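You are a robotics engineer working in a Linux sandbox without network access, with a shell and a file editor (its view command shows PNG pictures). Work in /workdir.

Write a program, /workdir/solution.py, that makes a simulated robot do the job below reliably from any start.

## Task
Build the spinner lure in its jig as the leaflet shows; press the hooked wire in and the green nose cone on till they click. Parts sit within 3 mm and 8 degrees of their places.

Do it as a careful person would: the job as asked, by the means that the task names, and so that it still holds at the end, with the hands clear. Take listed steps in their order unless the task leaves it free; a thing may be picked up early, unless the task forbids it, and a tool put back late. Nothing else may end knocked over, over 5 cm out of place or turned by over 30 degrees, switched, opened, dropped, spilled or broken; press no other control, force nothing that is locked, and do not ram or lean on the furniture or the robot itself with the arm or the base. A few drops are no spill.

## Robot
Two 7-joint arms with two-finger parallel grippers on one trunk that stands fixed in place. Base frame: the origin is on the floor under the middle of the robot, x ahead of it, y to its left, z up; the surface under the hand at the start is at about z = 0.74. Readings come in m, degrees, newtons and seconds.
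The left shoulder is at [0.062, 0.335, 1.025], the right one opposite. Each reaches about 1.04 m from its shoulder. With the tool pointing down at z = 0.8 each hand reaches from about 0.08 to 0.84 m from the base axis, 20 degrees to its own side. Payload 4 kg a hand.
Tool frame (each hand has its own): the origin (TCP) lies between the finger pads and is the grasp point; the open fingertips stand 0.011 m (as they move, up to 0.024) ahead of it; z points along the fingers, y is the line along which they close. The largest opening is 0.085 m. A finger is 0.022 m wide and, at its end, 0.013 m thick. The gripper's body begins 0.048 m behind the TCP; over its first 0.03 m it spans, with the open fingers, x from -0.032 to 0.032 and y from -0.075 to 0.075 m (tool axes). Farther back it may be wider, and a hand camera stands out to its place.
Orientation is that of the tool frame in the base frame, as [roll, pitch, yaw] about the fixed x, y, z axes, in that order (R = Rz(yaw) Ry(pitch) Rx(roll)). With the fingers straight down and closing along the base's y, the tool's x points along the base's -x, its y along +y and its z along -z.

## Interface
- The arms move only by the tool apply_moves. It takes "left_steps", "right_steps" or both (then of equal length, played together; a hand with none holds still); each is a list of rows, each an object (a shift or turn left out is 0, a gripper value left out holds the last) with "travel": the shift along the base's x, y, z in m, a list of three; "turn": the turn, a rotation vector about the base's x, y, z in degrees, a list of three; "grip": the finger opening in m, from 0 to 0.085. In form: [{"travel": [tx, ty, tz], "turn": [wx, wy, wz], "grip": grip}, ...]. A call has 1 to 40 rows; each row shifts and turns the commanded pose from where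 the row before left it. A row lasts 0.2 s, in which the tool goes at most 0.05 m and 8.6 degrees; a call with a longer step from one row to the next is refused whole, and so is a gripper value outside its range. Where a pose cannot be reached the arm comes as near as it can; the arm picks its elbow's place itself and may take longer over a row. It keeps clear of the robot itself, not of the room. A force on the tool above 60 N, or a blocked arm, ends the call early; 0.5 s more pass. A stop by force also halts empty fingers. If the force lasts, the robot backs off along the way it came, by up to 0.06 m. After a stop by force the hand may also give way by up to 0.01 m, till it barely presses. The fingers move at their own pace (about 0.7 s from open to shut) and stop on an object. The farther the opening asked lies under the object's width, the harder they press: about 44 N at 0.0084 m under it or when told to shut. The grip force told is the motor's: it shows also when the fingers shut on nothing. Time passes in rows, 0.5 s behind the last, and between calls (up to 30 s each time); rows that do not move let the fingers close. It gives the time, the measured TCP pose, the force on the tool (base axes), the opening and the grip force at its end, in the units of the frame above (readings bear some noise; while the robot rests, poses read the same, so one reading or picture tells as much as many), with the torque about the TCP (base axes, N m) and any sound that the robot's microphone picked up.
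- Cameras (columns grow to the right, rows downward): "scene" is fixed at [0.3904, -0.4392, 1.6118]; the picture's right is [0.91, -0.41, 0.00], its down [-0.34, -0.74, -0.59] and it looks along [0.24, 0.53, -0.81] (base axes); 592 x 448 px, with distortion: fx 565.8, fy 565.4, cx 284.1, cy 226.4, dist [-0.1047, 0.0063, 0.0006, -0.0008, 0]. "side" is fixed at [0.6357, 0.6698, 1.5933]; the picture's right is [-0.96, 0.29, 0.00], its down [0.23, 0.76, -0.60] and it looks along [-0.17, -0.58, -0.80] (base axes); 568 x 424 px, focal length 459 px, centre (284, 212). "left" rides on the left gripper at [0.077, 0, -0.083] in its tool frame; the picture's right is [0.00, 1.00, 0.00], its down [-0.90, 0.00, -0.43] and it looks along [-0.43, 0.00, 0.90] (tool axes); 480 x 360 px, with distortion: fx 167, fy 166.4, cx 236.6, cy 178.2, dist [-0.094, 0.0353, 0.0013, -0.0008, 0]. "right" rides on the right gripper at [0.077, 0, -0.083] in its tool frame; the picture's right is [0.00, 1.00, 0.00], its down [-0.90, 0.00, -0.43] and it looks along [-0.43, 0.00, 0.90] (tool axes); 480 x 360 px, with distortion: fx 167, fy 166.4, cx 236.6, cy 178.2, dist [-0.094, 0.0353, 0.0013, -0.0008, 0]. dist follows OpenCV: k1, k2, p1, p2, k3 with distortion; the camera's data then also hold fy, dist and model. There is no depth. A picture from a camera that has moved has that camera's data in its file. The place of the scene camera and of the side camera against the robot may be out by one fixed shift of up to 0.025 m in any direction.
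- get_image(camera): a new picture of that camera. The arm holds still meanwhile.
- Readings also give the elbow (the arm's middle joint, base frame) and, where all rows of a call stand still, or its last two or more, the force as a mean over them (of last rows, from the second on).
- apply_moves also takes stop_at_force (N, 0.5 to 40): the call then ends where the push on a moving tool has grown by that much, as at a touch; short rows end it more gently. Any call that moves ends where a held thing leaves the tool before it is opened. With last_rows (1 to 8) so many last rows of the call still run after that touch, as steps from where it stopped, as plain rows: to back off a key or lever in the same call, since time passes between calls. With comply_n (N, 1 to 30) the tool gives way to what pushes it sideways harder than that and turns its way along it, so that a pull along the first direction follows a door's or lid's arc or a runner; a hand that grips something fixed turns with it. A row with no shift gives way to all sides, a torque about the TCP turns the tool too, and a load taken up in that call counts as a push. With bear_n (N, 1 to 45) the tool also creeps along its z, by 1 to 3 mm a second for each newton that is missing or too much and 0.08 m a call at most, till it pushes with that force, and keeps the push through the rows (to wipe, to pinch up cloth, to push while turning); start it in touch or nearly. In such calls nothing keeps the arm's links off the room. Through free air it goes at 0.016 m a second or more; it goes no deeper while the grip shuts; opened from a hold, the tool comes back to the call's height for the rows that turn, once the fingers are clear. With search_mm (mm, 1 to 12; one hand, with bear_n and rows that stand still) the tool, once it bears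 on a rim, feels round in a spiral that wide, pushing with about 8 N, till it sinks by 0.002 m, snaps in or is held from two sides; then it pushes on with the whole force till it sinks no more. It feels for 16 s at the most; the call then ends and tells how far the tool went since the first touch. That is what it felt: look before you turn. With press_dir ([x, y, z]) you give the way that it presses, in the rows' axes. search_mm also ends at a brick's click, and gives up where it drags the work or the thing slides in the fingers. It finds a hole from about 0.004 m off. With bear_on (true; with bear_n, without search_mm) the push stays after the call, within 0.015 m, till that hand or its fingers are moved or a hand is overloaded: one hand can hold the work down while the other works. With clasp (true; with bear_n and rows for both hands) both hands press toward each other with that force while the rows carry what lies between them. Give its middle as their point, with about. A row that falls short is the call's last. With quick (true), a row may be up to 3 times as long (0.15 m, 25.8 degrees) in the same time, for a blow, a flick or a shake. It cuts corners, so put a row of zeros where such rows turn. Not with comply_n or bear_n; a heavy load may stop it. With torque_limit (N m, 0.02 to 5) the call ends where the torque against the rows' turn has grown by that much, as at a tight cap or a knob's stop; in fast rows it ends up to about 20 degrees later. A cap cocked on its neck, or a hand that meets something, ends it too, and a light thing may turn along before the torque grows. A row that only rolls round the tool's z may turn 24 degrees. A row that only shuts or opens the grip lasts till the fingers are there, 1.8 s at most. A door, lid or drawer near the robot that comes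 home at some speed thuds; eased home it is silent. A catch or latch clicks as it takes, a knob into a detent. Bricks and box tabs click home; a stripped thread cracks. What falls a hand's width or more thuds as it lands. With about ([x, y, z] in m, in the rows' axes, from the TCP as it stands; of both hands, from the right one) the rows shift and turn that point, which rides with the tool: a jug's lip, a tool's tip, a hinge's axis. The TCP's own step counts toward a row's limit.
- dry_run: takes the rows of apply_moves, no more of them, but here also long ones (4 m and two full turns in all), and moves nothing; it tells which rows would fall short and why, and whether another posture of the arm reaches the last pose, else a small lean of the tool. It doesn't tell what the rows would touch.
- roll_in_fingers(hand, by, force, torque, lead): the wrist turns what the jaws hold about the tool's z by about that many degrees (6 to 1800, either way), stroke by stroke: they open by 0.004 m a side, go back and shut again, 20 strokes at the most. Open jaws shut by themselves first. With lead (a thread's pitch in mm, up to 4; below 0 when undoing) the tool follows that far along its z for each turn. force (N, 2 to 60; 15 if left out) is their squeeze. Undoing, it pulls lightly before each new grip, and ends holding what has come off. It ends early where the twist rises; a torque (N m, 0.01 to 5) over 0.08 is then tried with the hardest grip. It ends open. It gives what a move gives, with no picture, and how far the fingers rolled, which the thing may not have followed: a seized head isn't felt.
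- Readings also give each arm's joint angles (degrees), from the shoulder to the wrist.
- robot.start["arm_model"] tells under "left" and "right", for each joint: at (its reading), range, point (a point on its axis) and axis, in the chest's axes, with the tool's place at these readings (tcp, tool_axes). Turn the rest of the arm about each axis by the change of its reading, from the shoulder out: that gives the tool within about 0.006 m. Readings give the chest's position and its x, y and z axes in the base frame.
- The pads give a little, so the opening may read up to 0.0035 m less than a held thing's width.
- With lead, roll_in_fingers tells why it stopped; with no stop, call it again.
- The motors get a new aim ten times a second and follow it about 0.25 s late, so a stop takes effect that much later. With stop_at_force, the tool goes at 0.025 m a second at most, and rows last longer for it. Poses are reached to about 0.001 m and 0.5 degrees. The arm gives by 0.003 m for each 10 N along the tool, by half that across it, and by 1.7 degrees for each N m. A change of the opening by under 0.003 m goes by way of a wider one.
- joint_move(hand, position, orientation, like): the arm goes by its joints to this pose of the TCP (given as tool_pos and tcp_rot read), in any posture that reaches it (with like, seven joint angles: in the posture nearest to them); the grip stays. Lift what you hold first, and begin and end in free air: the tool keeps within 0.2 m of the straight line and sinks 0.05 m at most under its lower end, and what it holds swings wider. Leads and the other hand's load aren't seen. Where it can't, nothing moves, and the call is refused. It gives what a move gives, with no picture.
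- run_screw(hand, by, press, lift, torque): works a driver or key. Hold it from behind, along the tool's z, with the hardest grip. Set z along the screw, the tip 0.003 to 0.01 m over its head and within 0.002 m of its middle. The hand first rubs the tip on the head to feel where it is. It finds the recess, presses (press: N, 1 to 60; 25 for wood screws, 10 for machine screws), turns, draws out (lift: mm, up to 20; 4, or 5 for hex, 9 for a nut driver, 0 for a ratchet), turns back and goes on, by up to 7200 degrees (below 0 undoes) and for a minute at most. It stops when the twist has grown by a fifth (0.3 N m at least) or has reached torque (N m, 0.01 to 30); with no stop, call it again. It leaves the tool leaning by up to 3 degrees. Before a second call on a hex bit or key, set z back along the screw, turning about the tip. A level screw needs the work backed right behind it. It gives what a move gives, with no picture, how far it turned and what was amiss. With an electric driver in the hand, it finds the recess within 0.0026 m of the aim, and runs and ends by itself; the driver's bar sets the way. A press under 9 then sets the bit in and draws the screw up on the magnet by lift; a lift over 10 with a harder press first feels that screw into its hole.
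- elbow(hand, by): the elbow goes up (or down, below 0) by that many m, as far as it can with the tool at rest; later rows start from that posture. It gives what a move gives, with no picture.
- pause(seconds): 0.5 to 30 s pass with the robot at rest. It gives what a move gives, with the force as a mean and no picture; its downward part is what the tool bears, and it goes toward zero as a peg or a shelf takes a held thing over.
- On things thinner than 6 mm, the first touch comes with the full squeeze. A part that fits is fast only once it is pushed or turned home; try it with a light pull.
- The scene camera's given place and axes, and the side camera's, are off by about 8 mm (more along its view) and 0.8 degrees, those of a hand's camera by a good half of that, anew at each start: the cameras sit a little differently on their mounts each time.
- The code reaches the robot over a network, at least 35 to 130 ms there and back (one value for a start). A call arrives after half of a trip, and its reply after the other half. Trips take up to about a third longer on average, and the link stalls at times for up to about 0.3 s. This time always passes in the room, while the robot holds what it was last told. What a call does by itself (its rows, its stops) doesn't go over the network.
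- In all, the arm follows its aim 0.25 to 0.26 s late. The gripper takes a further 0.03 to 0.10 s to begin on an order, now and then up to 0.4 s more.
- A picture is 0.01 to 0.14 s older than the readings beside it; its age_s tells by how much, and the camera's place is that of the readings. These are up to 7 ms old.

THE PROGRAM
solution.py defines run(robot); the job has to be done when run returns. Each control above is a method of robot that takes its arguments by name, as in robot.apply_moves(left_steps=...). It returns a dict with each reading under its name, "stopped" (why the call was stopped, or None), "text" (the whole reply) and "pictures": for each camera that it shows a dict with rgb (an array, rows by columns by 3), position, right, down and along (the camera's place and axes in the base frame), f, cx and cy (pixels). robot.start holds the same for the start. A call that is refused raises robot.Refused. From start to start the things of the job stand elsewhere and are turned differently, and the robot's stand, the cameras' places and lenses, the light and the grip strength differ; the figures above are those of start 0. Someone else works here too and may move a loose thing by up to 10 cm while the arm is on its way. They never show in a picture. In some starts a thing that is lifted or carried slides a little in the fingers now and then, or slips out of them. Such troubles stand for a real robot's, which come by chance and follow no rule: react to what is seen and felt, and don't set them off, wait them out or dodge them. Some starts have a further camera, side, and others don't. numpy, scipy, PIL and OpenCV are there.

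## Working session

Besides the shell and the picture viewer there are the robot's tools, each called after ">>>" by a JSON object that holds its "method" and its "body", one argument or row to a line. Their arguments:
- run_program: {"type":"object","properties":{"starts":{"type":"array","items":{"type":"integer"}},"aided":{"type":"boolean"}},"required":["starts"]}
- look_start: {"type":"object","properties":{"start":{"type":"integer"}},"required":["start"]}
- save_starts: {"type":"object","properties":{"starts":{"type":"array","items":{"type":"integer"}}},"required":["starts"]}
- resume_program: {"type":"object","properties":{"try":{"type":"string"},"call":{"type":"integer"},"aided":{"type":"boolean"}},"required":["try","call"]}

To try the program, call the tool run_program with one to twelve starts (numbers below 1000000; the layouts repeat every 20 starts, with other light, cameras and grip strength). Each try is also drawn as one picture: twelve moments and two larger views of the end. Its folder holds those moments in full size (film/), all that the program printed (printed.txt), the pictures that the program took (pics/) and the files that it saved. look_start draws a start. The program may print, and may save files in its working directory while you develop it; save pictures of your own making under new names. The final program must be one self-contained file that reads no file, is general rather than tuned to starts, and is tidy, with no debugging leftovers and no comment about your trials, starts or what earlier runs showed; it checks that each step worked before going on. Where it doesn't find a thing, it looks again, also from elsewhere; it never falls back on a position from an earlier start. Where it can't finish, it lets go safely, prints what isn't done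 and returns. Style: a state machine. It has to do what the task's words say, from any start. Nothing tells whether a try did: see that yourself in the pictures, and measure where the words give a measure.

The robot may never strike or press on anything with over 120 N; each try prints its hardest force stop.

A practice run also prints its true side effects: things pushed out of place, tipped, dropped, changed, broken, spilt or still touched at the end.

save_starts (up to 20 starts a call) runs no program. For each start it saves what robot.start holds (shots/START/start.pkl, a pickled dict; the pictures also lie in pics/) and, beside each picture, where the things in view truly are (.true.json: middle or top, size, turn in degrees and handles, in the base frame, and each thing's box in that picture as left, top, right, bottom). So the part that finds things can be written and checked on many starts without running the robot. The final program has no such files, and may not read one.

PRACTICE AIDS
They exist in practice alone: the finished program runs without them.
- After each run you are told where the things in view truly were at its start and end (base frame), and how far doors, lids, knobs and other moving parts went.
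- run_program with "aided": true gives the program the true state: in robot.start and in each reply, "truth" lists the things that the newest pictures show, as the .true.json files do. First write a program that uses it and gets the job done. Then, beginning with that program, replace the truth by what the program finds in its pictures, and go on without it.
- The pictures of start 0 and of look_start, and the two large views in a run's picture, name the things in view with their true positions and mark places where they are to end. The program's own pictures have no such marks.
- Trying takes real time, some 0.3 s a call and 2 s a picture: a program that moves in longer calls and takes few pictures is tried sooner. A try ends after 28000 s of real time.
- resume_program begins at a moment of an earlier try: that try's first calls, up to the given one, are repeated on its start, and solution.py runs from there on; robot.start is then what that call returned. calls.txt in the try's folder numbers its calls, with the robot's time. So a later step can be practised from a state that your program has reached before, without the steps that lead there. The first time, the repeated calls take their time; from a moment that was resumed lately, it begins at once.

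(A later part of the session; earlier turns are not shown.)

```bash
cd /workdir/dev; cat k_grasp.py l_things.py e_wire.py
```

```text
# --------------------------------------------------------------------- grasps

def finger_points(gap):
    """Points in the tool frame on the ends of both fingers."""
    return np.array([[x, side * (gap / 2 + y), tip_reach(gap) - z] for side in (-1, 1)
                     for x in (-0.011, -0.004, 0.004, 0.011)
                     for y, z in ((0, 0), (0.005, 0), (0.01, 0), (0.013, 0.004), (0.013, 0.02), (0, 0.02), (0.016, 0.035))])


def hand_room(pose, gaps, balls):
    """How far the hand stays from some balls, at these openings."""
    if len(balls) == 0:
        return np.inf
    local, least = pose.into(balls[:, :3])[:, None], np.inf
    for gap in gaps:
        middles, half = finger_boxes(gap)
        rest = hand_balls(gap)[4:]
        distances = np.hstack([box_distance(local - middles, half), norm(local - rest[:, :3]) - rest[:, 3]])
        least = min(least, (distances.min(1) - balls[:, 3]).min())
    return least


class Grasp:
    """A way to take a thing: the tool's pose, the opening to come with and the width that is gripped."""

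    def __init__(self, pose, opening, width, cost):
        self.pose, self.opening, self.width, self.cost = pose, opening, width, cost
        self.above, self.q = pose.moved(0.05 * UP), None


def pinch(room, others, point, axes, width, deepest, cost=0.0, corner=False):
    """A list with the best grasp of a point with these tool axes, empty where the fingers have no room.

    The point comes as deep between the pads as the ground allows: from their ends or, for a
    leaning tool, from their lower corners. others are balls that the hand should keep clear of.
    """
    grasps = []
    for spare in (0.016, 0.011, 0.007):
        gaps = np.linspace(width, width + spare, 3)
        depths = np.arange(deepest, 0.0008, -0.0002)
        places = point - np.column_stack([(depths - 0.011) * corner, 0 * depths, tip_reach(width) - depths]) @ axes.T
        fingers = np.vstack([finger_points(gap) for gap in gaps]) @ axes.T
        clear = room.distance(places[:, None] + fingers, ("parts",)).min(1) > 1.5 * MM
        if clear.any():
            pose, depth = Pose(places[clear.argmax()], axes), depths[clear.argmax()]
            free = min(hand_room(pose, gaps, others), 0.004)
            grasps.append(Grasp(pose, width + spare, width, cost + 10 * np.clip(1 - depth / 0.004, 0, 1) ** 2
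                                + 6 * (1 - free / 0.004) ** 2 + 120 * (0.016 - spare)))
    return sorted(grasps, key=lambda grasp: grasp.cost)[:1]


def reachable(arm, grasps, limit, onward=lambda grasp: 0.0):
    """The cheapest grasp that the arm reaches, or None; onward tells the cost of what has to follow it."""
    best, least = None, np.inf
    for grasp in sorted(grasps, key=lambda grasp: grasp.cost):
        if grasp.cost > min(least - 0.3, limit):
            break
        grasp.q, cost = arm.posture(grasp.above, 0.002, gap=grasp.opening)
        if grasp.q is None or grasp.cost + cost > least:
            continue
        low = arm.kin.refined(grasp.q, grasp.pose)
        if low is None or arm.clearance(low, grasp.opening, reaching=True) < 0.001:
            continue
        cost += grasp.cost + onward(grasp)
        if cost < least:
            best, least = grasp, cost
    return best


# ------------------------------------------------------------ the lure's things
# Each can be found in pictures, fitted near a guess (lying or held), and grasped.

ALL_ROUND = range(-180, 180, 20)


class Wire:
    name, balls = "hooked wire", WIRE_BALLS

    def find(self, views, ground):
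        pose, score = find_wire(views, ground)
        return pose if score > 0.22 else None

    def inspect(self, arm, guess, ground):
        """Close pictures of the thing where it lies."""
        points = guess.out([[0.005, 0, 0.02], [0, 0, WIRE_TIP], [BEND, 0, WIRE_FOOT], [2 * BEND, 0, 0]])
        crosswise = [heading_of(guess.z) + side + off for off in (0, -25, 25, -45, 45) for side in (90, -90)]
        return (arm.look_at(points, (0.17, 0.2), crosswise, (-38, -26), (15, 28))
                + arm.look_at(points, (0.16, 0.2), ALL_ROUND, (5, 15)))

    def fit(self, views, guess, ground):
        pose, score = fit_wire(views, guess, 0.003, (2, 2, 8))
        return pose if score > 0.28 else None

    def fit_held(self, views, guess, tool=None):
        """The pose near a close guess. The pads of a tool that holds the wire keep it in their plane."""
        if tool is None:
            pose, score = fit_wire(views, guess, 0.003, (2, 2, 4))
        else:
            pads, endwise = np.abs(tool.y @ guess.R), abs(tool.z @ guess.z) > 0.7
            pose, score = fit_wire(views, guess, 0.003 - 0.0022 * pads, (*(0.6 + 4 * pads[:2]), 15 if endwise else 0.1),
                                   endwise, guess.into(tool.out(0.012 * UP))[2])
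        return pose if score > 0.1 else None

    def gripped(self, held):
        """The pose in the tool frame that the shutting fingers bring the thing to."""
        return Pose(held.p * [1, 0, 1], swing(held.z, held.z * [1, 0, 1]) @ held.R)

    def unrest(self, axes):
        """How many degrees these axes are from those that the thing should be laid down with."""
        return np.degrees(np.arcsin(np.abs(axes[2]))) @ [0.3, 0, 1]

    def grasps(self, room, pose, others):
        """Grasps from above on the collar or the shaft."""
        hook = balls_at(pose, WIRE_BALLS[WIRE_BALLS[:, 0] > 0.004] - [0, 0, 0, 0.002])
        return [grasp for along in (0.005, 0, 0.022, -0.022, 0.03, 0.04, 0.05, 0.06) for way in (1, -1)
                for grasp in pinch(room, np.vstack([others, hook]), pose.out([0, 0, along]), frame(-UP, way * pose.z),
                                   2 * (COLLAR_RADIUS if abs(along) < 0.015 else WIRE_RADIUS), 0.008, 25 * abs(along))]

    rough_grasps = grasps


class Part:
    """A part that is threaded on: rings (height, radius) of its shape and its grip height in mm, and its colour."""

    reversible, keyed, bored_through = False, False, True

    def __init__(self, name, rings, grip, tint=None, hues=None):
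        self.name, self.tint, self.hues = name, tint, hues
        heights, self.radii = np.array(rings).T * MM
        self.half = heights[-1] / 2
        self.levels, self.grip = heights - self.half, grip * MM - self.half
        self.width = 2 * self.radii.max()
        self.reach = np.hypot(self.levels, self.radii).max()
        self.balls = np.array([[*level(a)[:2] * (r - 0.004), np.clip(z, 0.003 - self.half, self.half - 0.003), 0.004]
                               for z in np.linspace(-self.half, self.half, 5) for a in range(0, 360, 36)
                               for r in [np.interp(z * 0.85, self.levels, self.radii)]])

    def tinted(self, rgb):
        """Above 0 where the picture has this part's colour."""
        return rgb @ np.array(self.tint, np.float32)

    def coloured(self, rgb):
        smooth = blur(rgb, 0.6)
        hue = (cv2.cvtColor(smooth, cv2.COLOR_RGB2HSV)[..., 0] + 60) % 360 - 60
        return (self.tinted(smooth) > 1.5) & (hue > self.hues[0]) & (hue < self.hues[1])

    def patches(self, rgb):
        mask = cv2.morphologyEx(self.coloured(rgb).astype(np.uint8), cv2.MORPH_CLOSE, np.ones((3, 3)))
        return ndimage.label(ndimage.binary_fill_holes(mask))[0]

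    def extent(self, slopes):
        """How far the part reaches along directions whose parts along its bore are given."""
        slopes = np.asarray(slopes)[..., None]
        return (self.levels * slopes + self.radii * np.sqrt(np.clip(1 - slopes ** 2, 0, 1))).max(-1)

    def find(self, views, ground):
        rivals = [part for part in PARTS if part.tint == self.tint == YELLOWISH and part is not self]
        return next((pose for pose, share in find_round(views, self, ground)
                     if share > 0.5 and all(fit_round(views, rival, pose, 0.01)[1] < share for rival in rivals)), None)

    def inspect(self, arm, guess, ground):
        views = arm.look_at(guess.p, (0.14, 0.16, 0.19), ALL_ROUND, (-40, -28), (12, 25))
        views += arm.look_at(guess.p, (0.14, 0.16, 0.19), ALL_ROUND, (0, 12), (32, 20, 5))
        pose = self.fit(views, guess, ground)
        if pose is not None and angle(pose.z, UP) > 12:
            ways = (0, 180) if abs(pose.z[2]) < 0.4 else (180 * (pose.z[2] < 0),)
            headings = [heading_of(pose.z) + way + off for off in (0, -30, 30, -60, 60) for way in ways]
            views += arm.look_at(pose.p, (0.14, 0.17), headings, (-42, -28), (12, 25))
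        return views

    def fit(self, views, guess, ground):
        pose, share = fit_round(views, self, guess, 0.004)
        return self.resting(pose, ground) if share > 0.65 else None

    def resting(self, pose, ground):
        """The pose, set right onto the table or the board where it about stands on one."""
        foot = pose.p[2] - self.half
        error = foot - ground.under(foot)
        return pose.moved(-error * UP) if abs(error) < 0.003 and abs(pose.z[2]) > 0.999 else pose

    def fit_held(self, views, guess, tool=None):
        slack = np.array([0.003, 0.003, 0.001 * len(views)])
        pose, share = fit_round(views, self, guess, slack, 12 / len(views) ** 2)
        return pose if share > 0.5 else None

    def gripped(self, held):
        flip = turn(EX, 180 * (self.reversible and held.z[2] > 0))
        return Pose(held.p - held.out([0, 0, self.grip]) * EY, held.R @ flip)

    def unrest(self, axes):
        return angle(axes[:, 2] * (np.sign(axes[2, 2]) if self.reversible else 1), UP)

    def holds(self):
        """Headings in the part's frame from which the fingers may come, with the width and a cost for each."""
        return [(heading, self.width, 0) for heading in range(0, 360, 15)]

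    def grasps(self, room, pose, others):
        """Grasps from which the part can be threaded: the fingers lean against its bore and end above its foot."""
        grasps = []
        for end in [pose, pose @ Pose([0, 0, 0], turn(EX, 180))][:1 + self.reversible]:
            for (heading, width, cost), tilt in itertools.product(self.holds(), (38, 50, 62)):
                axes = end.R @ leaning(heading, tilt)
                if axes[2, 2] < -0.4 and abs(axes[2, 1]) < 0.45:
                    deepest = min((self.grip + self.half - 0.0012) / bearing(0, tilt).sum(), 0.008)
                    grasps += pinch(room, others, end.out([0, 0, self.grip]), axes, width, deepest,
                                    cost + (tilt - 38) / 12 + 6 * abs(axes[2, 1]), corner=True)
        return grasps

    def rough_grasps(self, room, pose, others):
        """Grasps that do to carry the part to a better place."""
        return [grasp for heading in range(0, 360, 15) for tilt in (0, 25)
                for slope in [level(heading + 90) @ pose.z]
                for grasp in pinch(room, others, pose.p, leaning(heading, tilt),
                                   self.extent(slope) + self.extent(-slope), 0.008, 8 * abs(slope), corner=tilt > 0)]


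class Bead(Part):
    reversible = True

    def __init__(self, name, diameter, height, tint, hues):
        rings = [(z + height / 2, np.sqrt(diameter ** 2 / 4 - z * z)) for z in np.linspace(-height / 2, height / 2, 11)]
        super().__init__(name, rings, height / 2, tint, hues)


class Cone(Part):
    keyed, bored_through = True, False

    def fit(self, views, guess, ground):
        pose = super().fit(views, guess, ground)
        return pose and fit_eye(views, pose, self.half)

    def fit_held(self, views, guess, tool=None):
        pose = super().fit_held(views, guess)
        return pose and fit_eye(views, pose, self.half)


class Propeller(Part):
    reversible, keyed = True, True

    def __init__(self):
        super().__init__("propeller", [(0, HUB_RADIUS / MM), (2 * HUB_HALF / MM, HUB_RADIUS / MM)], HUB_HALF / MM)
        self.balls = np.vstack([self.balls, np.column_stack([BLADE_POINTS, np.full(len(BLADE_POINTS), 0.001)])])

    def find(self, views, ground):
        pose, score = find_propeller(views, ground)
        return pose if score > 0.28 else None

    def fit(self, views, guess, ground):
        pose, score = max((fit_propeller(views, guess @ Pose([0, 0, 0], turn(EX, roll))) for roll in (0, -20, 20)),
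                          key=lambda result: result[1])
        if angle(pose.z, UP) < 11:
            pose = Pose(pose.p, swing(pose.z, UP) @ pose.R)
        return self.resting(pose, ground) if score > 0.33 else None

    def fit_held(self, views, guess, tool=None):
        pose, score = fit_propeller(views, guess, np.array([0.002, 0.001, 0.0007]), 3, 3)
        if angle(pose.z, guess.z) < 11:
            pose = Pose(pose.p, swing(pose.z, guess.z) @ pose.R)
        return pose if score > 0.22 else None

    def holds(self):
        return [(0, self.width, 0), (180, self.width, 0), (90, 2 * BLADE_TIP, 2), (270, 2 * BLADE_TIP, 2)]

    def rough_grasps(self, room, pose, others):
        """Grasps across a blade, the steeper the better."""
        grasps = []
        for side in (-1, 1):
            slope = abs((pose.R @ turn(EX, side * BLADE_PITCH))[2, 1])
            for way in (0, 180):
                grasps += pinch(room, others, pose.out([side * 0.021, 0, 0]), leaning(heading_of(pose.x) + way, 0),
                                0.002 + 0.016 * np.sqrt(1 - slope ** 2), 0.008, 2 - 2 * slope)
        return grasps


REDDISH, YELLOWISH, GREENISH = (0.8, -1.25, 0), (0.2, 0.27, -1), (-0.85, 1, -0.4)
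WIRE = Wire()
CONE = Cone("nose cone", [(0, 7.2), (11, 7.3), (15, 6.3), (18, 4.9), (21, 3.0)], 7, GREENISH, (80, 170))
PARTS = [
    Part("orange skirt", [(0, 13.2), (3, 13.2), (10, 11.8), (18, 9.6), (26, 7.2)], 7, REDDISH, (12, 31)),
    Part("brass body", [(0, 7.6), (4, 8.9), (9, 9.4), (15, 9.1), (22, 7.9), (28, 6.0)], 11, YELLOWISH, (29, 65)),
    Bead("red bead", 18, 15, REDDISH, (-25, 12)),
    Propeller(),
    Bead("yellow bead", 16, 13, YELLOWISH, (33, 65)),
    CONE,
]


# ------------------------------------------------------------ the hooked wire
# Its frame has the origin in the collar, z toward the tip and x toward the hook's point.

WIRE_RADIUS, COLLAR_RADIUS, COLLAR_HALF = 0.0015, 0.006, 0.007
WIRE_TIP, WIRE_FOOT, BEND = 0.1145, -0.0605, 0.013


def wire_sketch():
    """Points along the wire's middle with their tangents, the shaft's first."""
    knee = WIRE_FOOT + WIRE_RADIUS + BEND
    shaft = np.r_[np.arange(knee + 0.004, -0.01, 0.004), np.arange(0.012, WIRE_TIP - 0.001, 0.004)]
    leg = np.arange(knee + 0.004, -0.013, 0.004)
    bend = np.radians(np.arange(0, 181, 15))
    points = np.vstack([np.outer(shaft, UP), np.outer(leg, UP) + 2 * BEND * EX,
                        np.column_stack([BEND - BEND * np.cos(bend), 0 * bend, knee - BEND * np.sin(bend)])])
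    tangents = np.vstack([np.tile(UP, (len(shaft) + len(leg), 1)),
                          np.column_stack([np.sin(bend), 0 * bend, -np.cos(bend)])])
    return points, tangents, len(shaft)


WIRE_POINTS, WIRE_TANGENTS, SHAFT_POINTS = wire_sketch()
WIRE_BALLS = np.vstack([np.column_stack([WIRE_POINTS, np.full(len(WIRE_POINTS), 0.002)]),
                        [[0, 0, z, COLLAR_RADIUS + 0.001] for z in (-0.004, 0.004)],
                        [[0, 0, WIRE_TIP - 0.001, 0.002], [2 * BEND, 0, -0.012, 0.002]]])


def shifted(image, dx, dy):
    return cv2.warpAffine(image, np.array([[1, 0, dx], [0, 1, dy]], float), image.shape[1::-1],
                          borderMode=cv2.BORDER_REPLICATE)


def stands_out(core, one_side, other_side):
    """How much a thing differs, in the same way, from what lies on both sides of it."""
    return np.sqrt(np.clip(np.sum((core - one_side) * (core - other_side), -1), 0, None)) / (core.mean(-1) + 25)


def line_field(rgb):
    """For each pixel, how plainly a thin line runs there, as a vector at twice the angle of its normal."""
    smooth, field = blur(rgb, 0.6), 0
    for direction in range(0, 180, 30):
        dx, dy, _ = level(direction)
        lines = np.maximum(*(stands_out(smooth, shifted(smooth, width * dx, width * dy),
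                                        shifted(smooth, -width * dx, -width * dy)) for width in (2.0, 3.4)))
        field = field + lines[..., None] * level(2 * direction)[:2].astype(np.float32)
    field = blur(field, 0.6)
    field *= (norm(field) / (norm(field) ** 2 + 0.1 ** 2))[..., None]
    return 0.5 * field + 0.8 * blur(field, 1.8)


def doubled(tangents):
    x, y = tangents[..., 0], tangents[..., 1]
    return np.stack([y * y - x * x, -2 * x * y], -1) / np.maximum(x * x + y * y, 1e-18)[..., None]


def along_field(view, maker, points, tangents, places, axes):
    """How well a map of directions agrees with each point of a model's lines, at many poses."""
    pixels = view.project(placed(points, places, axes))
    steps = view.project(placed(points + 1e-4 * tangents, places, axes)) - pixels
    return np.sum(sample(view.map(maker), pixels) * doubled(steps), -1)


def overall(sections):
    """A mean of some sections' scores that is high only where all of them are."""
    return np.exp(np.log(np.maximum(sections, -0.1) + 0.15).mean(1)) - 0.15


def distinctness(score, pose, slide):
    """How much better a thing fits at a pose than slid to either side. A mere straight edge fits all along."""
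    scores = score(pose.out(np.outer([0, -1, -0.5, 0.5, 1], slide)), np.tile(pose.R, (5, 1, 1)))
    return scores[0] - scores[1:].mean()


def darkness(rgb):
    """Where the picture is a dark grey, against what lies round about."""
    bright = blur(rgb.max(-1), 0.8)
    ground = blur(cv2.morphologyEx(bright, cv2.MORPH_CLOSE, np.ones((21, 21))), 2)
    return np.clip((0.85 - (bright + 5) / (ground + 5)) / 0.35, 0, 1)


def wire_score(views, pose, hook=True):
    """A measure, for poses near the given one, of how well the pictures show the wire there, or its shaft alone."""
    count = len(WIRE_POINTS) if hook else SHAFT_POINTS
    points, tangents = WIRE_POINTS[:count:2], WIRE_TANGENTS[:count:2]
    collar = np.outer([-0.004, 0, 0.004], UP)
    kinds = np.r_[np.digitize(points[:, 2], [0, 0.06]) + 3 * (points[:, 0] > 0.001) + (points[:, 0] > 0.025), 5, 5, 5]
    sections = kinds[:, None] == np.unique(kinds)
    seen = [view.sees(pose.out(np.vstack([points, collar]))) * min(view.scale(pose.p) / 800, 1.5) for view in views]
    weights = np.sum(seen, 0) @ sections + 2

    def score(places, axes):
        total = np.zeros((len(places), len(weights)))
        for view, weight in zip(views, seen):
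            if weight.any():
                total += np.hstack([along_field(view, line_field, points, tangents, places, axes),
                                    sample(view.map(darkness), view.project(placed(collar, places, axes)))]) * weight @ sections
        return overall((total + 0.3) / weights)

    return score


def match_wire(view, pose, reach):
    sideways = unit(np.cross(UP, pose.into(view.camera.p)))
    points = np.vstack([WIRE_POINTS, np.zeros((2, 3))])
    tangents = np.vstack([WIRE_TANGENTS, UP, sideways])
    radii = np.r_[np.full(len(WIRE_POINTS), WIRE_RADIUS), COLLAR_RADIUS, COLLAR_HALF]
    weights = np.r_[np.ones(len(WIRE_POINTS)), 3, 6]
    keep = view.sees(pose.out(points), 4)
    spots, tangents = pose.out(points[keep]), tangents[keep] @ pose.R.T
    pixels, normals = outline_normals(view, spots, tangents, tangents)
    half = (radii[keep] * view.scale(spots))[:, None, None]
    steps = np.arange(-reach - 0.5, reach + 0.51, 0.5)
    way = normals[:, None]

    def band(offset):
        middle = pixels[:, None] + (steps[:, None] + offset) * way
        return np.mean([sample(view.rgb, middle + k * way[..., ::-1] * [0.8, -0.8]) for k in (-1, 1)], 0)

    inner = np.maximum(0.4 * half, half - 1.1)
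    core, sides = (band(-inner) + band(inner)) / 2, (band(-half - 1.1), band(half + 1.1))
    darker = 2 * core.max(-1) < (sides[0] + sides[1]).max(-1)
    offsets, strength = peaks(steps, stands_out(core, *sides) * np.where(darker | (radii[keep] == WIRE_RADIUS)[:, None], 1, 0.4))
    return points[keep], pixels + offsets[:, None] * normals, normals, weights[keep] * np.clip(strength / 0.1 - 0.7, 0, 1)


def fit_wire(views, pose, shift, turns, hook=True, pivot=0.0):
    """The wire's pose near a guess, and how well the pictures bear it out. It turns about a pivot on its shaft."""
    spread = np.r_[shift * np.ones(3), np.radians(turns)]
    score, guess, collar = wire_score(views, pose, hook), pose @ Pose(pivot * UP), Pose(-pivot * UP)

    def held_back(places, axes):
        return score(places + axes @ collar.p, axes) - 0.008 * np.sum((guess.into(places) / spread[:3]) ** 2, 1)

    def match(view, pose, reach):
        points, marks, normals, weights = match_wire(view, pose @ collar, reach)
        return collar.out(points), marks, normals, weights * (hook | (points[:, 0] < 0.001))

    found = fit(views, guess, match, (2.5, 1.5, 1.5), spread, climb(held_back, guess, spread)[1])[0] @ collar
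    score = wire_score(views, found, hook)
    return found, distinctness(score, found, 0.04 * UP if hook else 0.02 * unit(EX + EY))


def find_wire(views, ground):
    """Look for the wire where it lies: a dark collar with a thin shaft and a hook on it."""
    grid = ground.grid(0.010)
    dark = mosaic(views, darkness, grid)
    blobs = blur(dark, 2) - blur(dark, 5)
    results = []
    for row, column in summits(blobs, 9, 8):
        collar = grid[row, column]
        tries = [(collar + rise * UP, frame(level(heading) + slope * UP, level(heading + side)))
                 for heading in range(0, 360, 3) for side in (90, -90)
                 for rise in (-0.004, 0.005) for slope in (-0.12, 0, 0.12)]
        places, axes = (np.array(a) for a in zip(*tries))
        near = [view for view in views if view.sees(collar[None])[0]]
        scores = np.concatenate([wire_score(near, Pose(collar, axes[i]))(places[i:i + 60], axes[i:i + 60])
                                 for i in range(0, len(places), 60)])
        pose = Pose(places[scores.argmax()], axes[scores.argmax()])
        results.append((distinctness(wire_score(near, pose), pose, 0.04 * UP), pose))
    results.sort(key=lambda result: -result[0])
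    return max((fit_wire(views, pose, 0.004, (3, 3, 12)) for _, pose in results[:3]), key=lambda result: result[1], default=(None, 0))


def shaft_offset(view, wire, lowest):
    """Where a picture shows the standing wire's bare shaft: a level direction, the offset along it, and a weight."""
    points = wire.out(np.outer(np.arange(max(lowest, WIRE_TIP - 0.04), WIRE_TIP - 0.0015, 0.001), UP))
    sideways = unit(np.cross(wire.z, view.camera.p - points[0]))
    points = points[view.sees(points, 4)]
    if len(points) < 3:
        return sideways, 0.0, 0.0
    steps = np.arange(-6, 6.01, 0.25) * MM
    beside = WIRE_RADIUS + 1.3 / view.scale(points[0])

    def band(offset):
        return sample(view.rgb, view.project(points[:, None] + (steps[:, None] + offset) * sideways))

    sides = band(-beside), band(beside)
    plain = np.minimum(np.mean([stands_out(band(k * MM), *sides) for k in (-0.8, 0, 0.8)], 0), 0.3).mean(0)
    offsets, strength = peaks(steps, (ndimage.gaussian_filter1d(plain, 1.5) * np.exp(-(steps / 0.008) ** 2))[None])
    return sideways, offsets[0], float(np.clip(strength[0] / 0.04 - 0.5, 0, 1))


def fit_shaft(views, wire, lowest):
    """The standing wire, shifted to where the pictures show its shaft above a height in its frame."""
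    ways, offsets, weights = (np.array(a) for a in zip(*(shaft_offset(view, wire, lowest) for view in views)))
    weighted = ways.T * weights
    return wire.moved(np.linalg.solve(weighted @ ways + 0.05 * np.eye(3), weighted @ offsets)), weights.sum()
```

```bash
cd /workdir/dev; cat c_view.py f_parts.py g_propeller.py
```

```text
# -------------------------------------------------------------------- cameras

class View:
    """A picture with its camera's model. A hand's camera sits where its arm's lens says."""

    def __init__(self, picture, arm=None):
        self.rgb = picture["rgb"].astype(np.float32)
        self.focal = np.array([picture["f"], picture.get("fy", picture["f"])])
        self.centre = np.array([picture["cx"], picture["cy"]]) - 0.5
        self.dist = np.array(picture.get("dist", np.zeros(5)), float)
        self.given = Pose(picture["position"], frame(picture["along"], picture["right"]))
        self.arm, self.free, self.maps = arm, (None, None), {}
        if arm is not None:
            self.tool, self.gap = arm.pose, arm.gap
            self.other_arm = arm.other.shape()

    @property
    def camera(self):
        return self.given if self.arm is None else self.tool @ self.arm.lens

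    def from_tool(self, tool):
        """What this camera would have in view with the tool elsewhere."""
        self.open_room()
        view = copy.copy(self)
        view.tool, view.other_arm = tool, self.arm.other.shape()
        return view

    def distorted(self, xy):
        k1, k2, p1, p2, k3 = self.dist
        x, y = xy[..., 0], xy[..., 1]
        r = x * x + y * y
        gain = 1 + r * (k1 + r * (k2 + r * k3))
        return np.stack([x * gain + 2 * p1 * x * y + p2 * (r + 2 * x * x),
                         y * gain + p1 * (r + 2 * y * y) + 2 * p2 * x * y], -1)

    def project(self, points, camera=None):
        local = (camera or self.camera).into(points)
        xy = local[..., :2] / np.maximum(local[..., 2:], 1e-4)
        return self.distorted(np.clip(xy, -2.2, 2.2)) * self.focal + self.centre

    def rays(self, pixels):
        target = (np.asarray(pixels, float) - self.centre) / self.focal
        xy = target.copy()
        for _ in range(12):
            xy += 0.8 * (target - self.distorted(xy))
        return unit(np.concatenate([xy, np.ones_like(xy[..., :1])], -1) @ self.camera.R.T)

    def on_plane(self, pixels, z):
        rays, origin = self.rays(pixels), self.camera.p
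        return origin + rays * (z - origin[2]) / np.minimum(rays[..., 2:], -1e-6)

    def hand_mask(self):
        """The pixels that the camera's own hand covers."""
        half, tip = self.gap / 2, tip_reach(self.gap)
        pieces = [[(0.038, y, z) for y in (-0.04, 0.04) for z in (-0.052, -0.085)]]
        for s in (-1, 1):
            pieces.append([(x, s * (half + y), tip - z) for x in (-0.011, 0.011) for y in (0, 0.008) for z in (0, 0.04)]
                          + [(x, s * (half + 0.015), tip - 0.03) for x in (-0.009, 0.009)])
            pieces.append([(x, s * (half + y), tip - z) for x in (-0.014, 0.019)
                           for y, z in ((0.002, 0.04), (0.014, 0.035), (0.03, 0.05))]
                          + [(0.02, s * y, -0.07) for y in (0.004, 0.05)] + [(0.0, s * 0.075, -0.06)])
        mask = np.zeros(self.rgb.shape[:2], np.uint8)
        for piece in pieces:
            corners = self.project(np.array(piece), self.arm.lens)
            cv2.fillConvexPoly(mask, cv2.convexHull(np.round(corners).astype(np.int32)), 1)
        return mask

    def open_room(self):
        """For each pixel, how far off the camera's own hand and the picture's border are."""
        if self.free[0] is not self.arm.lens:
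            hidden = self.hand_mask()
            hidden[0], hidden[-1], hidden[:, 0], hidden[:, -1] = 1, 1, 1, 1
            self.free = (self.arm.lens, cv2.distanceTransform(1 - hidden, cv2.DIST_L2, 3))
        return self.free[1]

    def sees(self, points, margin=3, solid=True):
        """Which points are in the picture, not behind its hand, nor (if solid) the other arm or a leaflet."""
        local = self.camera.into(points)
        ahead = (local[..., 2] > 0.02) & (norm(local[..., :2]) < 2.1 * local[..., 2])
        clear = ahead & (sample(self.open_room(), self.project(points)) > margin)
        if solid and clear.any():
            balls, fingers = self.other_arm
            spots, centres = local[clear], self.camera.into(balls[:, :3])
            nearest = unit(spots) @ centres.T
            along = np.clip(nearest, 0, norm(spots)[:, None])
            hidden = np.any(np.sum(centres ** 2, 1) - 2 * along * nearest + along ** 2 < balls[:, 3] ** 2, -1)
            for box in (*fingers, *self.arm.room.screens.values()):
                hidden |= behind_box(self.camera.p, points[clear], *box)
            clear[clear.copy()] = ~hidden
        return clear

    def scale(self, points):
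        """Pixels to the metre at these points."""
        return self.focal[0] / np.maximum(self.camera.into(points)[..., 2], 0.02)

    def map(self, maker):
        """A map that is worked out from this picture, once."""
        if maker not in self.maps:
            self.maps[maker] = maker(self.rgb).astype(np.float32)
        return self.maps[maker]


def sample(image, pixels):
    """The picture's values at any places, between its pixels too."""
    flat = np.asarray(pixels, np.float32).reshape(-1, 2)
    if len(flat) == 0:
        return np.zeros((*np.shape(pixels)[:-1], *image.shape[2:]), np.float32)
    padded = np.resize(flat, (-(-len(flat) // 512), 512, 2))
    values = cv2.remap(image, padded, None, cv2.INTER_LINEAR, borderMode=cv2.BORDER_REPLICATE)
    return values.reshape(-1, *image.shape[2:])[:len(flat)].reshape(*np.shape(pixels)[:-1], *image.shape[2:])


def outline_normals(view, points, tangents, outward):
    """An outline's pixels, and the outward normals there, in a picture."""
    pixels = view.project(points)
    normals = unit(view.project(points + 1e-4 * tangents) - pixels)[:, ::-1] * [1, -1]
    side = np.sum(normals * (view.project(points + 1e-4 * outward) - pixels), 1)
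    return pixels, normals * np.where(side < 0, -1, 1)[:, None]


def profiles(image, pixels, normals, reach):
    """The picture along each normal in half pixels, smoothed a little along the outline."""
    steps = np.arange(-reach, reach + 0.01, 0.5)
    lines = pixels[:, None] + steps[:, None] * normals[:, None]
    sideways = normals[:, None, ::-1] * [0.7, -0.7]
    return steps, np.mean([sample(image, lines + k * sideways) for k in (-1, 0, 1)], 0)


def peaks(steps, scores):
    """Where each row of scores is highest, between the steps too, and how high it is."""
    best = np.clip(scores.argmax(1), 1, scores.shape[1] - 2)
    a, b, c = (scores[np.arange(len(best)), best + k] for k in (-1, 0, 1))
    shift = np.clip(0.5 * (a - c) / np.minimum(a - 2 * b + c, -1e-9), -1, 1)
    return steps[best] + shift * (steps[1] - steps[0]), b


def falling_edges(image, pixels, normals, reach):
    """The places near an outline where a picture falls most steeply outward, and by how much."""
    steps, values = profiles(image, pixels, normals, reach + 1.5)
    fall = values[:, :-6] + values[:, 1:-5] + values[:, 2:-4] - values[:, 4:-2] - values[:, 5:-1] - values[:, 6:]
    offsets, strength = peaks(steps[3:-3], fall / 3)
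    return pixels + offsets[:, None] * normals, strength


def blur(image, sigma):
    return cv2.GaussianBlur(image, (0, 0), sigma)


def climb(score, pose, spread, rounds=12, count=250):
    """Search round a pose, along and about its own axes, for the one that scores best."""
    random = np.random.default_rng(1)
    mean, cover = np.zeros(6), np.diag(np.square(spread))
    best = (-np.inf, pose)
    for _ in range(rounds):
        steps = random.multivariate_normal(mean, cover, count)
        steps[0] = mean
        places, axes = pose.out(steps[:, :3]), pose.R @ Rotation.from_rotvec(steps[:, 3:]).as_matrix()
        scores = score(places, axes)
        top = np.argsort(-scores)[:count // 8]
        if scores[top[0]] > best[0]:
            best = (scores[top[0]], Pose(places[top[0]], axes[top[0]]))
        mean = steps[top].mean(0)
        cover = 0.3 * cover + 0.8 * np.cov(steps[top].T)
    return best


def placed(points, places, axes):
    """Model points at many poses."""
    return places[:, None] + points @ axes.transpose(0, 2, 1)


def fit(views, pose, match, reaches, slack, start=None):
    """Move a model till its points lie on the marks that match() finds for them in the pictures.

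    match(view, pose, reach) gives model points, their marks, the normals there and weights.
    slack is how far the model may well be off the pose, along and about its own axes.
    Gives the pose, and the weight of the marks that agree with it in each picture.
    """
    start = pose.inv() @ (start or pose)
    x = np.r_[start.p, Rotation.from_matrix(start.R).as_rotvec()]

    def moved(x):
        return pose @ Pose(x[:3], rotvec(x[3:]))

    def misfit(x):
        return [np.sum((view.project(moved(x).out(points)) - marks) * normals, 1)
                for view, (points, marks, normals, _) in zip(views, found)]

    for reach in reaches:
        found = [match(view, moved(x), reach) for view in views]
        weights = np.concatenate([f[3] for f in found])
        for width in np.array([1.0, 0.5, 0.3, 0.25]) * max(reach, 1.6):
            error = np.concatenate(misfit(x))
            J = np.column_stack([np.concatenate(misfit(x + 1e-5 * e)) - error for e in np.eye(6)]) / 1e-5
            trust = weights / (1 + (error / width) ** 2) ** 2
            prior = 1 / np.square(slack)
            x = x - np.linalg.solve(J.T @ (J * trust[:, None]) + np.diag(prior), J.T @ (trust * error) + prior * x)
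    return moved(x), np.array([np.sum(f[3] * (np.abs(error) < 0.9)) for f, error in zip(found, misfit(x))])


# ------------------------------------------------------------ the round parts
# A part's frame has the origin at half its height and z along its bore, toward its top.

def sphere_directions(count):
    z = np.linspace(1, -1, count)
    around = 2.399963 * np.arange(count)
    return np.column_stack([np.sqrt(1 - z * z) * np.cos(around), np.sqrt(1 - z * z) * np.sin(around), z])


AXES = sphere_directions(700)
NUDGES = np.vstack([sphere_directions(30) * size for size in (0.3, 0.65, 1)])


def touching_planes(view, part, near):
    """Planes through the camera that touch the part's outline: normals, offsets and pixels to the metre."""
    if not view.sees(near[None], 0, solid=False)[0]:
        return None
    patches, scale = view.map(part.patches), view.scale(near)
    rays = np.array([level(a)[:2] for a in range(0, 360, 6)])
    inside = np.round(view.project(near) + np.vstack([rays * r * part.reach * scale for r in (0.2, 0.5, 0.8)]))
    counts = np.bincount(sample(patches, inside).astype(int))[1:]
    if counts.sum() < 15:
        return None
    patch = (patches == counts.argmax() + 1).astype(np.uint8)
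    hull = cv2.convexHull(cv2.findNonZero(patch))
    cv2.fillConvexPoly(patch, hull, 1)
    middle = np.argwhere(patch).mean(0)[::-1]
    steps = np.arange(0, 2.5 * part.reach * scale, 0.25)
    length = 0.25 * sample(patch.astype(np.float32), middle + steps[:, None] * rays[:, None]).sum(1)
    edges, strength = falling_edges(view.map(part.tinted), middle + (length[:, None] + 0.4) * rays, rays, 2)
    length = ndimage.gaussian_filter1d(ndimage.median_filter(norm(edges - middle), 3, mode="wrap"), 0.8, mode="wrap")
    edges = middle + length[:, None] * rays
    spots = view.camera.p + view.rays(edges) * norm(near - view.camera.p)
    good = view.sees(spots, 1) & (strength > 0.25 * np.median(strength))
    good = ndimage.minimum_filter1d(good, 3, mode="wrap")
    outward = rays[::2]
    farthest = (outward @ edges.T).argmax(1)
    outward, marks = outward[good[farthest]], edges[farthest[good[farthest]]]
    normals = unit(np.cross(view.rays(marks + outward[:, ::-1] * [-1, 1]), view.rays(marks)))
    return normals, normals @ view.camera.p, np.full(len(normals), scale)


def brightness(rgb):
    return rgb.max(-1)


def bore_evidence(view, part, middles, axes):
    """How plainly a picture shows the bore's dark mouth where each pose has it."""
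    facing = np.sum(axes * unit(view.camera.p - middles), 1)
    mouths = view.project(middles + axes * (np.sign(facing) * (part.half - 0.002))[:, None])
    ring = np.array([level(a)[:2] for a in range(0, 360, 45)]) * view.scale(middles[0])
    bright = view.map(brightness)
    typical = np.percentile(sample(bright, view.project(middles[0]) + np.vstack([ring * 0.003, ring * 0.005])), 60)
    values = np.clip(sample(bright, mouths[:, None] + np.vstack([ring * 0.001, ring * 0.004])) / (typical + 1), 0, 1)
    contrast = np.sort(values[:, 8:])[:, 1:5].mean(1) - values[:, :8].mean(1)
    shown = np.clip(np.abs(facing) * 4 - 1.4, 0, 1) * ((facing < 0) | part.bored_through)
    return (np.clip(contrast, 0, 1) - 0.08) * shown


def fit_round(views, part, guess, slack, firmness=0.0):
    """A round part's pose from its outlines and bore, and the share of the outlines that agrees.

    slack is how far the guess may be off along its axes. With no firmness the part may lie
    any way, and upright is likeliest; else its bore keeps near that of the guess.
    """
    found = [(view, touching_planes(view, part, guess.p)) for view in views]
    found = [(view, planes) for view, planes in found if planes is not None and len(planes[0]) >= 8]
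    if not found:
        return guess, 0.0
    normals, offsets, scales = (np.concatenate(a) for a in zip(*(planes for _, planes in found)))
    J = np.column_stack([normals * scales[:, None], np.ones(len(scales))])
    prior = np.zeros((4, 4))
    prior[:3, :3], prior[3, 3] = guess.R @ np.diag(1 / np.square(slack * np.ones(3))) @ guess.R.T, 10

    def judged(axes):
        wanted = (offsets - normals @ guess.p - part.extent(axes @ normals.T)) * scales
        trust = np.ones_like(wanted)
        for width in (2.0, 0.8, 0.5, 0.5):
            weighted = trust[:, :, None] * J
            x = np.linalg.solve(weighted.transpose(0, 2, 1) @ J + prior, (wanted[:, None] @ weighted)[:, 0, :, None])[..., 0]
            error = wanted - x @ J.T
            trust = 1 / (1 + (error / width) ** 2)
        middles = guess.p + x[:, :3]
        cost = 0.25 * np.sum(np.log1p((error / 0.5) ** 2), 1) + np.sum(x @ prior * x, 1)
        cost -= 15 * sum(np.minimum(view.scale(guess.p) / 1000, 1.5) ** 2 * bore_evidence(view, part, middles, axes)
                         for view, _ in found)
        cost += firmness * (angle(axes, guess.z) / 10) ** 2 if firmness else 6 * (axes[:, 2] < -0.5)
        return cost, middles, np.mean(np.abs(error) < 0.7, 1)

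    axes = np.vstack([guess.z, AXES[AXES @ (guess.z if firmness else UP)
                                    > (0.6 if firmness else -0.05 if part.reversible else -2)]])
    for spread in (0.08, 0.025, 0):
        cost, middles, shares = judged(axes)
        best = cost.argmin()
        axes = unit(axes[best] + spread * np.vstack([np.zeros(3), NUDGES]))
    pose, share = Pose(middles[best], swing(guess.z, axes[0]) @ guess.R), shares[best]
    likeliest = guess.z if firmness else UP
    plain, middles, shares = judged(likeliest[None])
    if plain[0] < cost[best] + 2.5 or angle(pose.z, likeliest) < 12:
        pose, share = Pose(middles[0], swing(guess.z, likeliest) @ guess.R), shares[0]
    return pose, share * len(found) / max(len(found), sum(view.sees(pose.p[None], 8)[0] for view in views))


def find_round(views, part, ground):
    """The places where the part may lie, each with a measure of how well it fits, the best first."""
    grid = ground.grid(0.015)
    spots = blur(mosaic(views, part.coloured, grid), 3)
    results = []
    for row, column in summits(spots, 8, 4):
        if spots[row, column] > 0.1:
            pose, share = fit_round(views, part, Pose(grid[row, column]), 0.015)
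            if share and -0.002 < pose.p[2] - ground.table_z - 0.005 < 0.03:
                results.append((pose, share))
    return sorted(results, key=lambda result: -result[1])


def pale_on_green(rgb):
    return rgb[..., 0] / (rgb[..., 1] + 10)


def fit_eye(views, pose, half):
    """A cone's pose with x in the plane of its eye, from the pictures that look along the cone."""
    above = [view for view in views if angle(view.camera.p - pose.p, pose.z) < 28 and view.sees(pose.p[None], 0)[0]]
    if not above:
        return pose
    ring = np.array([0.003 * bearing(0, slant) + (half + 0.003) * UP for slant in np.linspace(-90, 90, 9)])
    points, weights = np.vstack([ring, ring + 0.002 * EY, ring - 0.002 * EY]), np.repeat([1, -0.5, -0.5], len(ring))
    places = pose.out(level_grid((-0.0012, -0.0012), (0.0013, 0.0013), 0, 0.0003).reshape(-1, 3))

    def score(axes):
        spots = placed(points, places, axes[None])
        return sum(view.scale(pose.p) ** 3 * sample(view.map(pale_on_green), view.project(spots)) @ weights
                   for view in above).max()

    turns = [pose.R @ turn(UP, heading) for heading in range(-90, 90)]
    return Pose(pose.p, turns[ndimage.gaussian_filter1d([score(axes) for axes in turns], 8, mode="wrap").argmax()])


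# -------------------------------------------------------------- the propeller
# Its frame has x along the blades.

HUB_RADIUS, HUB_HALF, BLADE_TIP, BLADE_PITCH = 0.006, 0.007, 0.0283, 28


def blade_outline():
    """Points round the edges of both blades, with their tangents."""
    half = np.array([(8, 4.2), (11, 5.2), (14, 6.2), (17, 7.1), (20, 7.8), (23, 6.7), (25.6, 4.9), (27.5, 2.3)]) * MM
    flat = np.vstack([half, (BLADE_TIP, 0), half[::-1] * [1, -1]])
    blade = np.column_stack([flat, np.zeros(len(flat))]) @ turn(EX, BLADE_PITCH).T
    tangents = unit(np.gradient(blade, axis=0))
    return np.vstack([blade, blade * [-1, -1, 1]]), np.vstack([tangents, tangents * [-1, -1, 1]])


BLADE_POINTS, BLADE_TANGENTS = blade_outline()
CIRCLE = np.array([level(a) for a in range(0, 360, 30)])
SECTIONS = np.eye(8)[[0] * 6 + [1] * 5 + [2] * 6 + [3] * 6 + [4] * 5 + [5] * 6
                     + [6, 6, 7, 7, 7, 6] * 2 + [6, 7, 7] * 2 + [7] * 6]


def edge_field(rgb):
    """For each pixel, how plainly an edge runs there, as a vector at twice the angle of its normal."""
    smooth = blur(rgb, 0.6)
    dx, dy = (cv2.Scharr(smooth, -1, *order) / 32 for order in ((1, 0), (0, 1)))
    field = np.stack([np.mean(dx * dx - dy * dy, -1), np.mean(2 * dx * dy, -1)], -1)
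    field /= (blur(smooth.mean(-1), 2)[..., None] + 20) ** 2
    field /= norm(field)[..., None] + 0.035 ** 2
    grey = np.clip((0.5 - np.ptp(smooth, axis=-1) / (smooth.max(-1) + 10)) / 0.2, 0, 1)
    return field * ndimage.maximum_filter(grey, 3)[..., None]


def propeller_outline(eye, places, axes):
    """The edges that an eye sees of the propeller at many poses: points and tangents in its frame."""
    toward = unit(np.einsum("ni,nij->nj", eye - places, axes))
    face, aside = np.outer(np.sign(toward[:, 2]) * HUB_HALF, UP)[:, None], unit(np.cross(UP, toward))[:, None]
    flank = [side * HUB_RADIUS * aside + z * UP for side in (-1, 1) for z in (-0.004, 0, 0.004)]
    points = np.concatenate([BLADE_POINTS + 0 * face, face + HUB_RADIUS * CIRCLE, face * 0.65 + 0.0023 * CIRCLE[::2],
                             *flank], 1)
    return points, np.vstack([BLADE_TANGENTS, np.cross(UP, CIRCLE), np.cross(UP, CIRCLE[::2]), np.tile(UP, (6, 1))])


def propeller_score(views, pose):
    """A measure, for poses near the given one, of how well the pictures show the propeller there."""
    seen = [view.sees(pose.out(propeller_outline(view.camera.p, pose.p[None], pose.R[None])[0][0]), 2)
            * min(view.scale(pose.p) / 1000, 1.5) for view in views]
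    weights = np.sum(seen, 0) @ SECTIONS + 1

    def score(places, axes):
        total = np.zeros((len(places), len(weights)))
        for view, weight in zip(views, seen):
            if weight.any():
                outline = propeller_outline(view.camera.p, places, axes)
                total += along_field(view, edge_field, *outline, places, axes) * weight @ SECTIONS
        return overall((total + 0.2) / weights)

    return score


def propeller_likeness(views, pose):
    return distinctness(propeller_score(views, pose), pose, 0.014 * EX)


def fit_propeller(views, pose, shift=0.002, lean=5, roll=8):
    """The propeller's pose near a guess, and how well the pictures bear it out."""
    spread = np.r_[shift * np.ones(3), np.radians([roll, lean, lean])]
    _, pose = climb(propeller_score(views, pose), pose, spread, 7, 160)
    _, pose = climb(propeller_score(views, pose), pose, spread / 3, 7, 120)
    return (pose if pose.z[2] > 0 else pose @ Pose([0, 0, 0], turn(EX, 180))), propeller_likeness(views, pose)


def find_propeller(views, ground):
    """Look for the propeller where it lies: two blade outlines and a hub's."""
    step = 0.0015
    grid = ground.grid(0.012, step)
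    field, count = 0, 0.3
    for view in views:
        seen = view.sees(grid, 5) * np.clip(view.scale(grid) / 800, 0, 1) ** 2
        field, count = field + seen[..., None] * edge_field(sample(view.rgb, view.project(grid))), count + seen
    field = blur((field / count[..., None]).astype(np.float32), 0.8)
    rows, columns = field.shape[:2]
    field = np.pad(field, ((22, 22), (22, 22), (0, 0))).transpose(2, 0, 1).copy()

    def response(points, tangents):
        cells = np.round(points[:, :2] / step).astype(int) + 22
        total = sum(a * field[0, r:r + rows, c:c + columns] + b * field[1, r:r + rows, c:c + columns]
                    for (r, c), (a, b) in zip(cells, doubled(tangents[:, 1::-1]).tolist()))
        return cv2.dilate(np.clip(total / len(points), 0, 1), np.ones((3, 3)))

    points, tangents = propeller_outline(UP, np.zeros((1, 3)), np.eye(3)[None])
    headings = np.arange(0, 180, 10)
    scores = np.array([np.prod([response(points[0, section] @ turn(UP, h).T, tangents[section] @ turn(UP, h).T) + 0.04
                                for section in SECTIONS.T > 0], 0) for h in headings])
    results = []
    for row, column in summits(blur(scores.max(0), 1), 8, 7):
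        start = Pose(grid[row, column], turn(UP, headings[scores[:, row, column].argmax()]))
        near = [view for view in views if view.sees(start.p[None])[0]]
        for roll in (0, 45, -45, 90):
            pose = start @ Pose([0, 0, 0], turn(EX, roll))
            _, pose = climb(propeller_score(near, pose), pose, [0.002, 0.002, 0.003, 0.25, 0.12, 0.12], 4, 100)
            results.append((propeller_likeness(near, pose), pose))
    results.sort(key=lambda result: -result[0])
    return max((fit_propeller(views, pose) for _, pose in results[:3]), key=lambda result: result[1], default=(None, 0))
```

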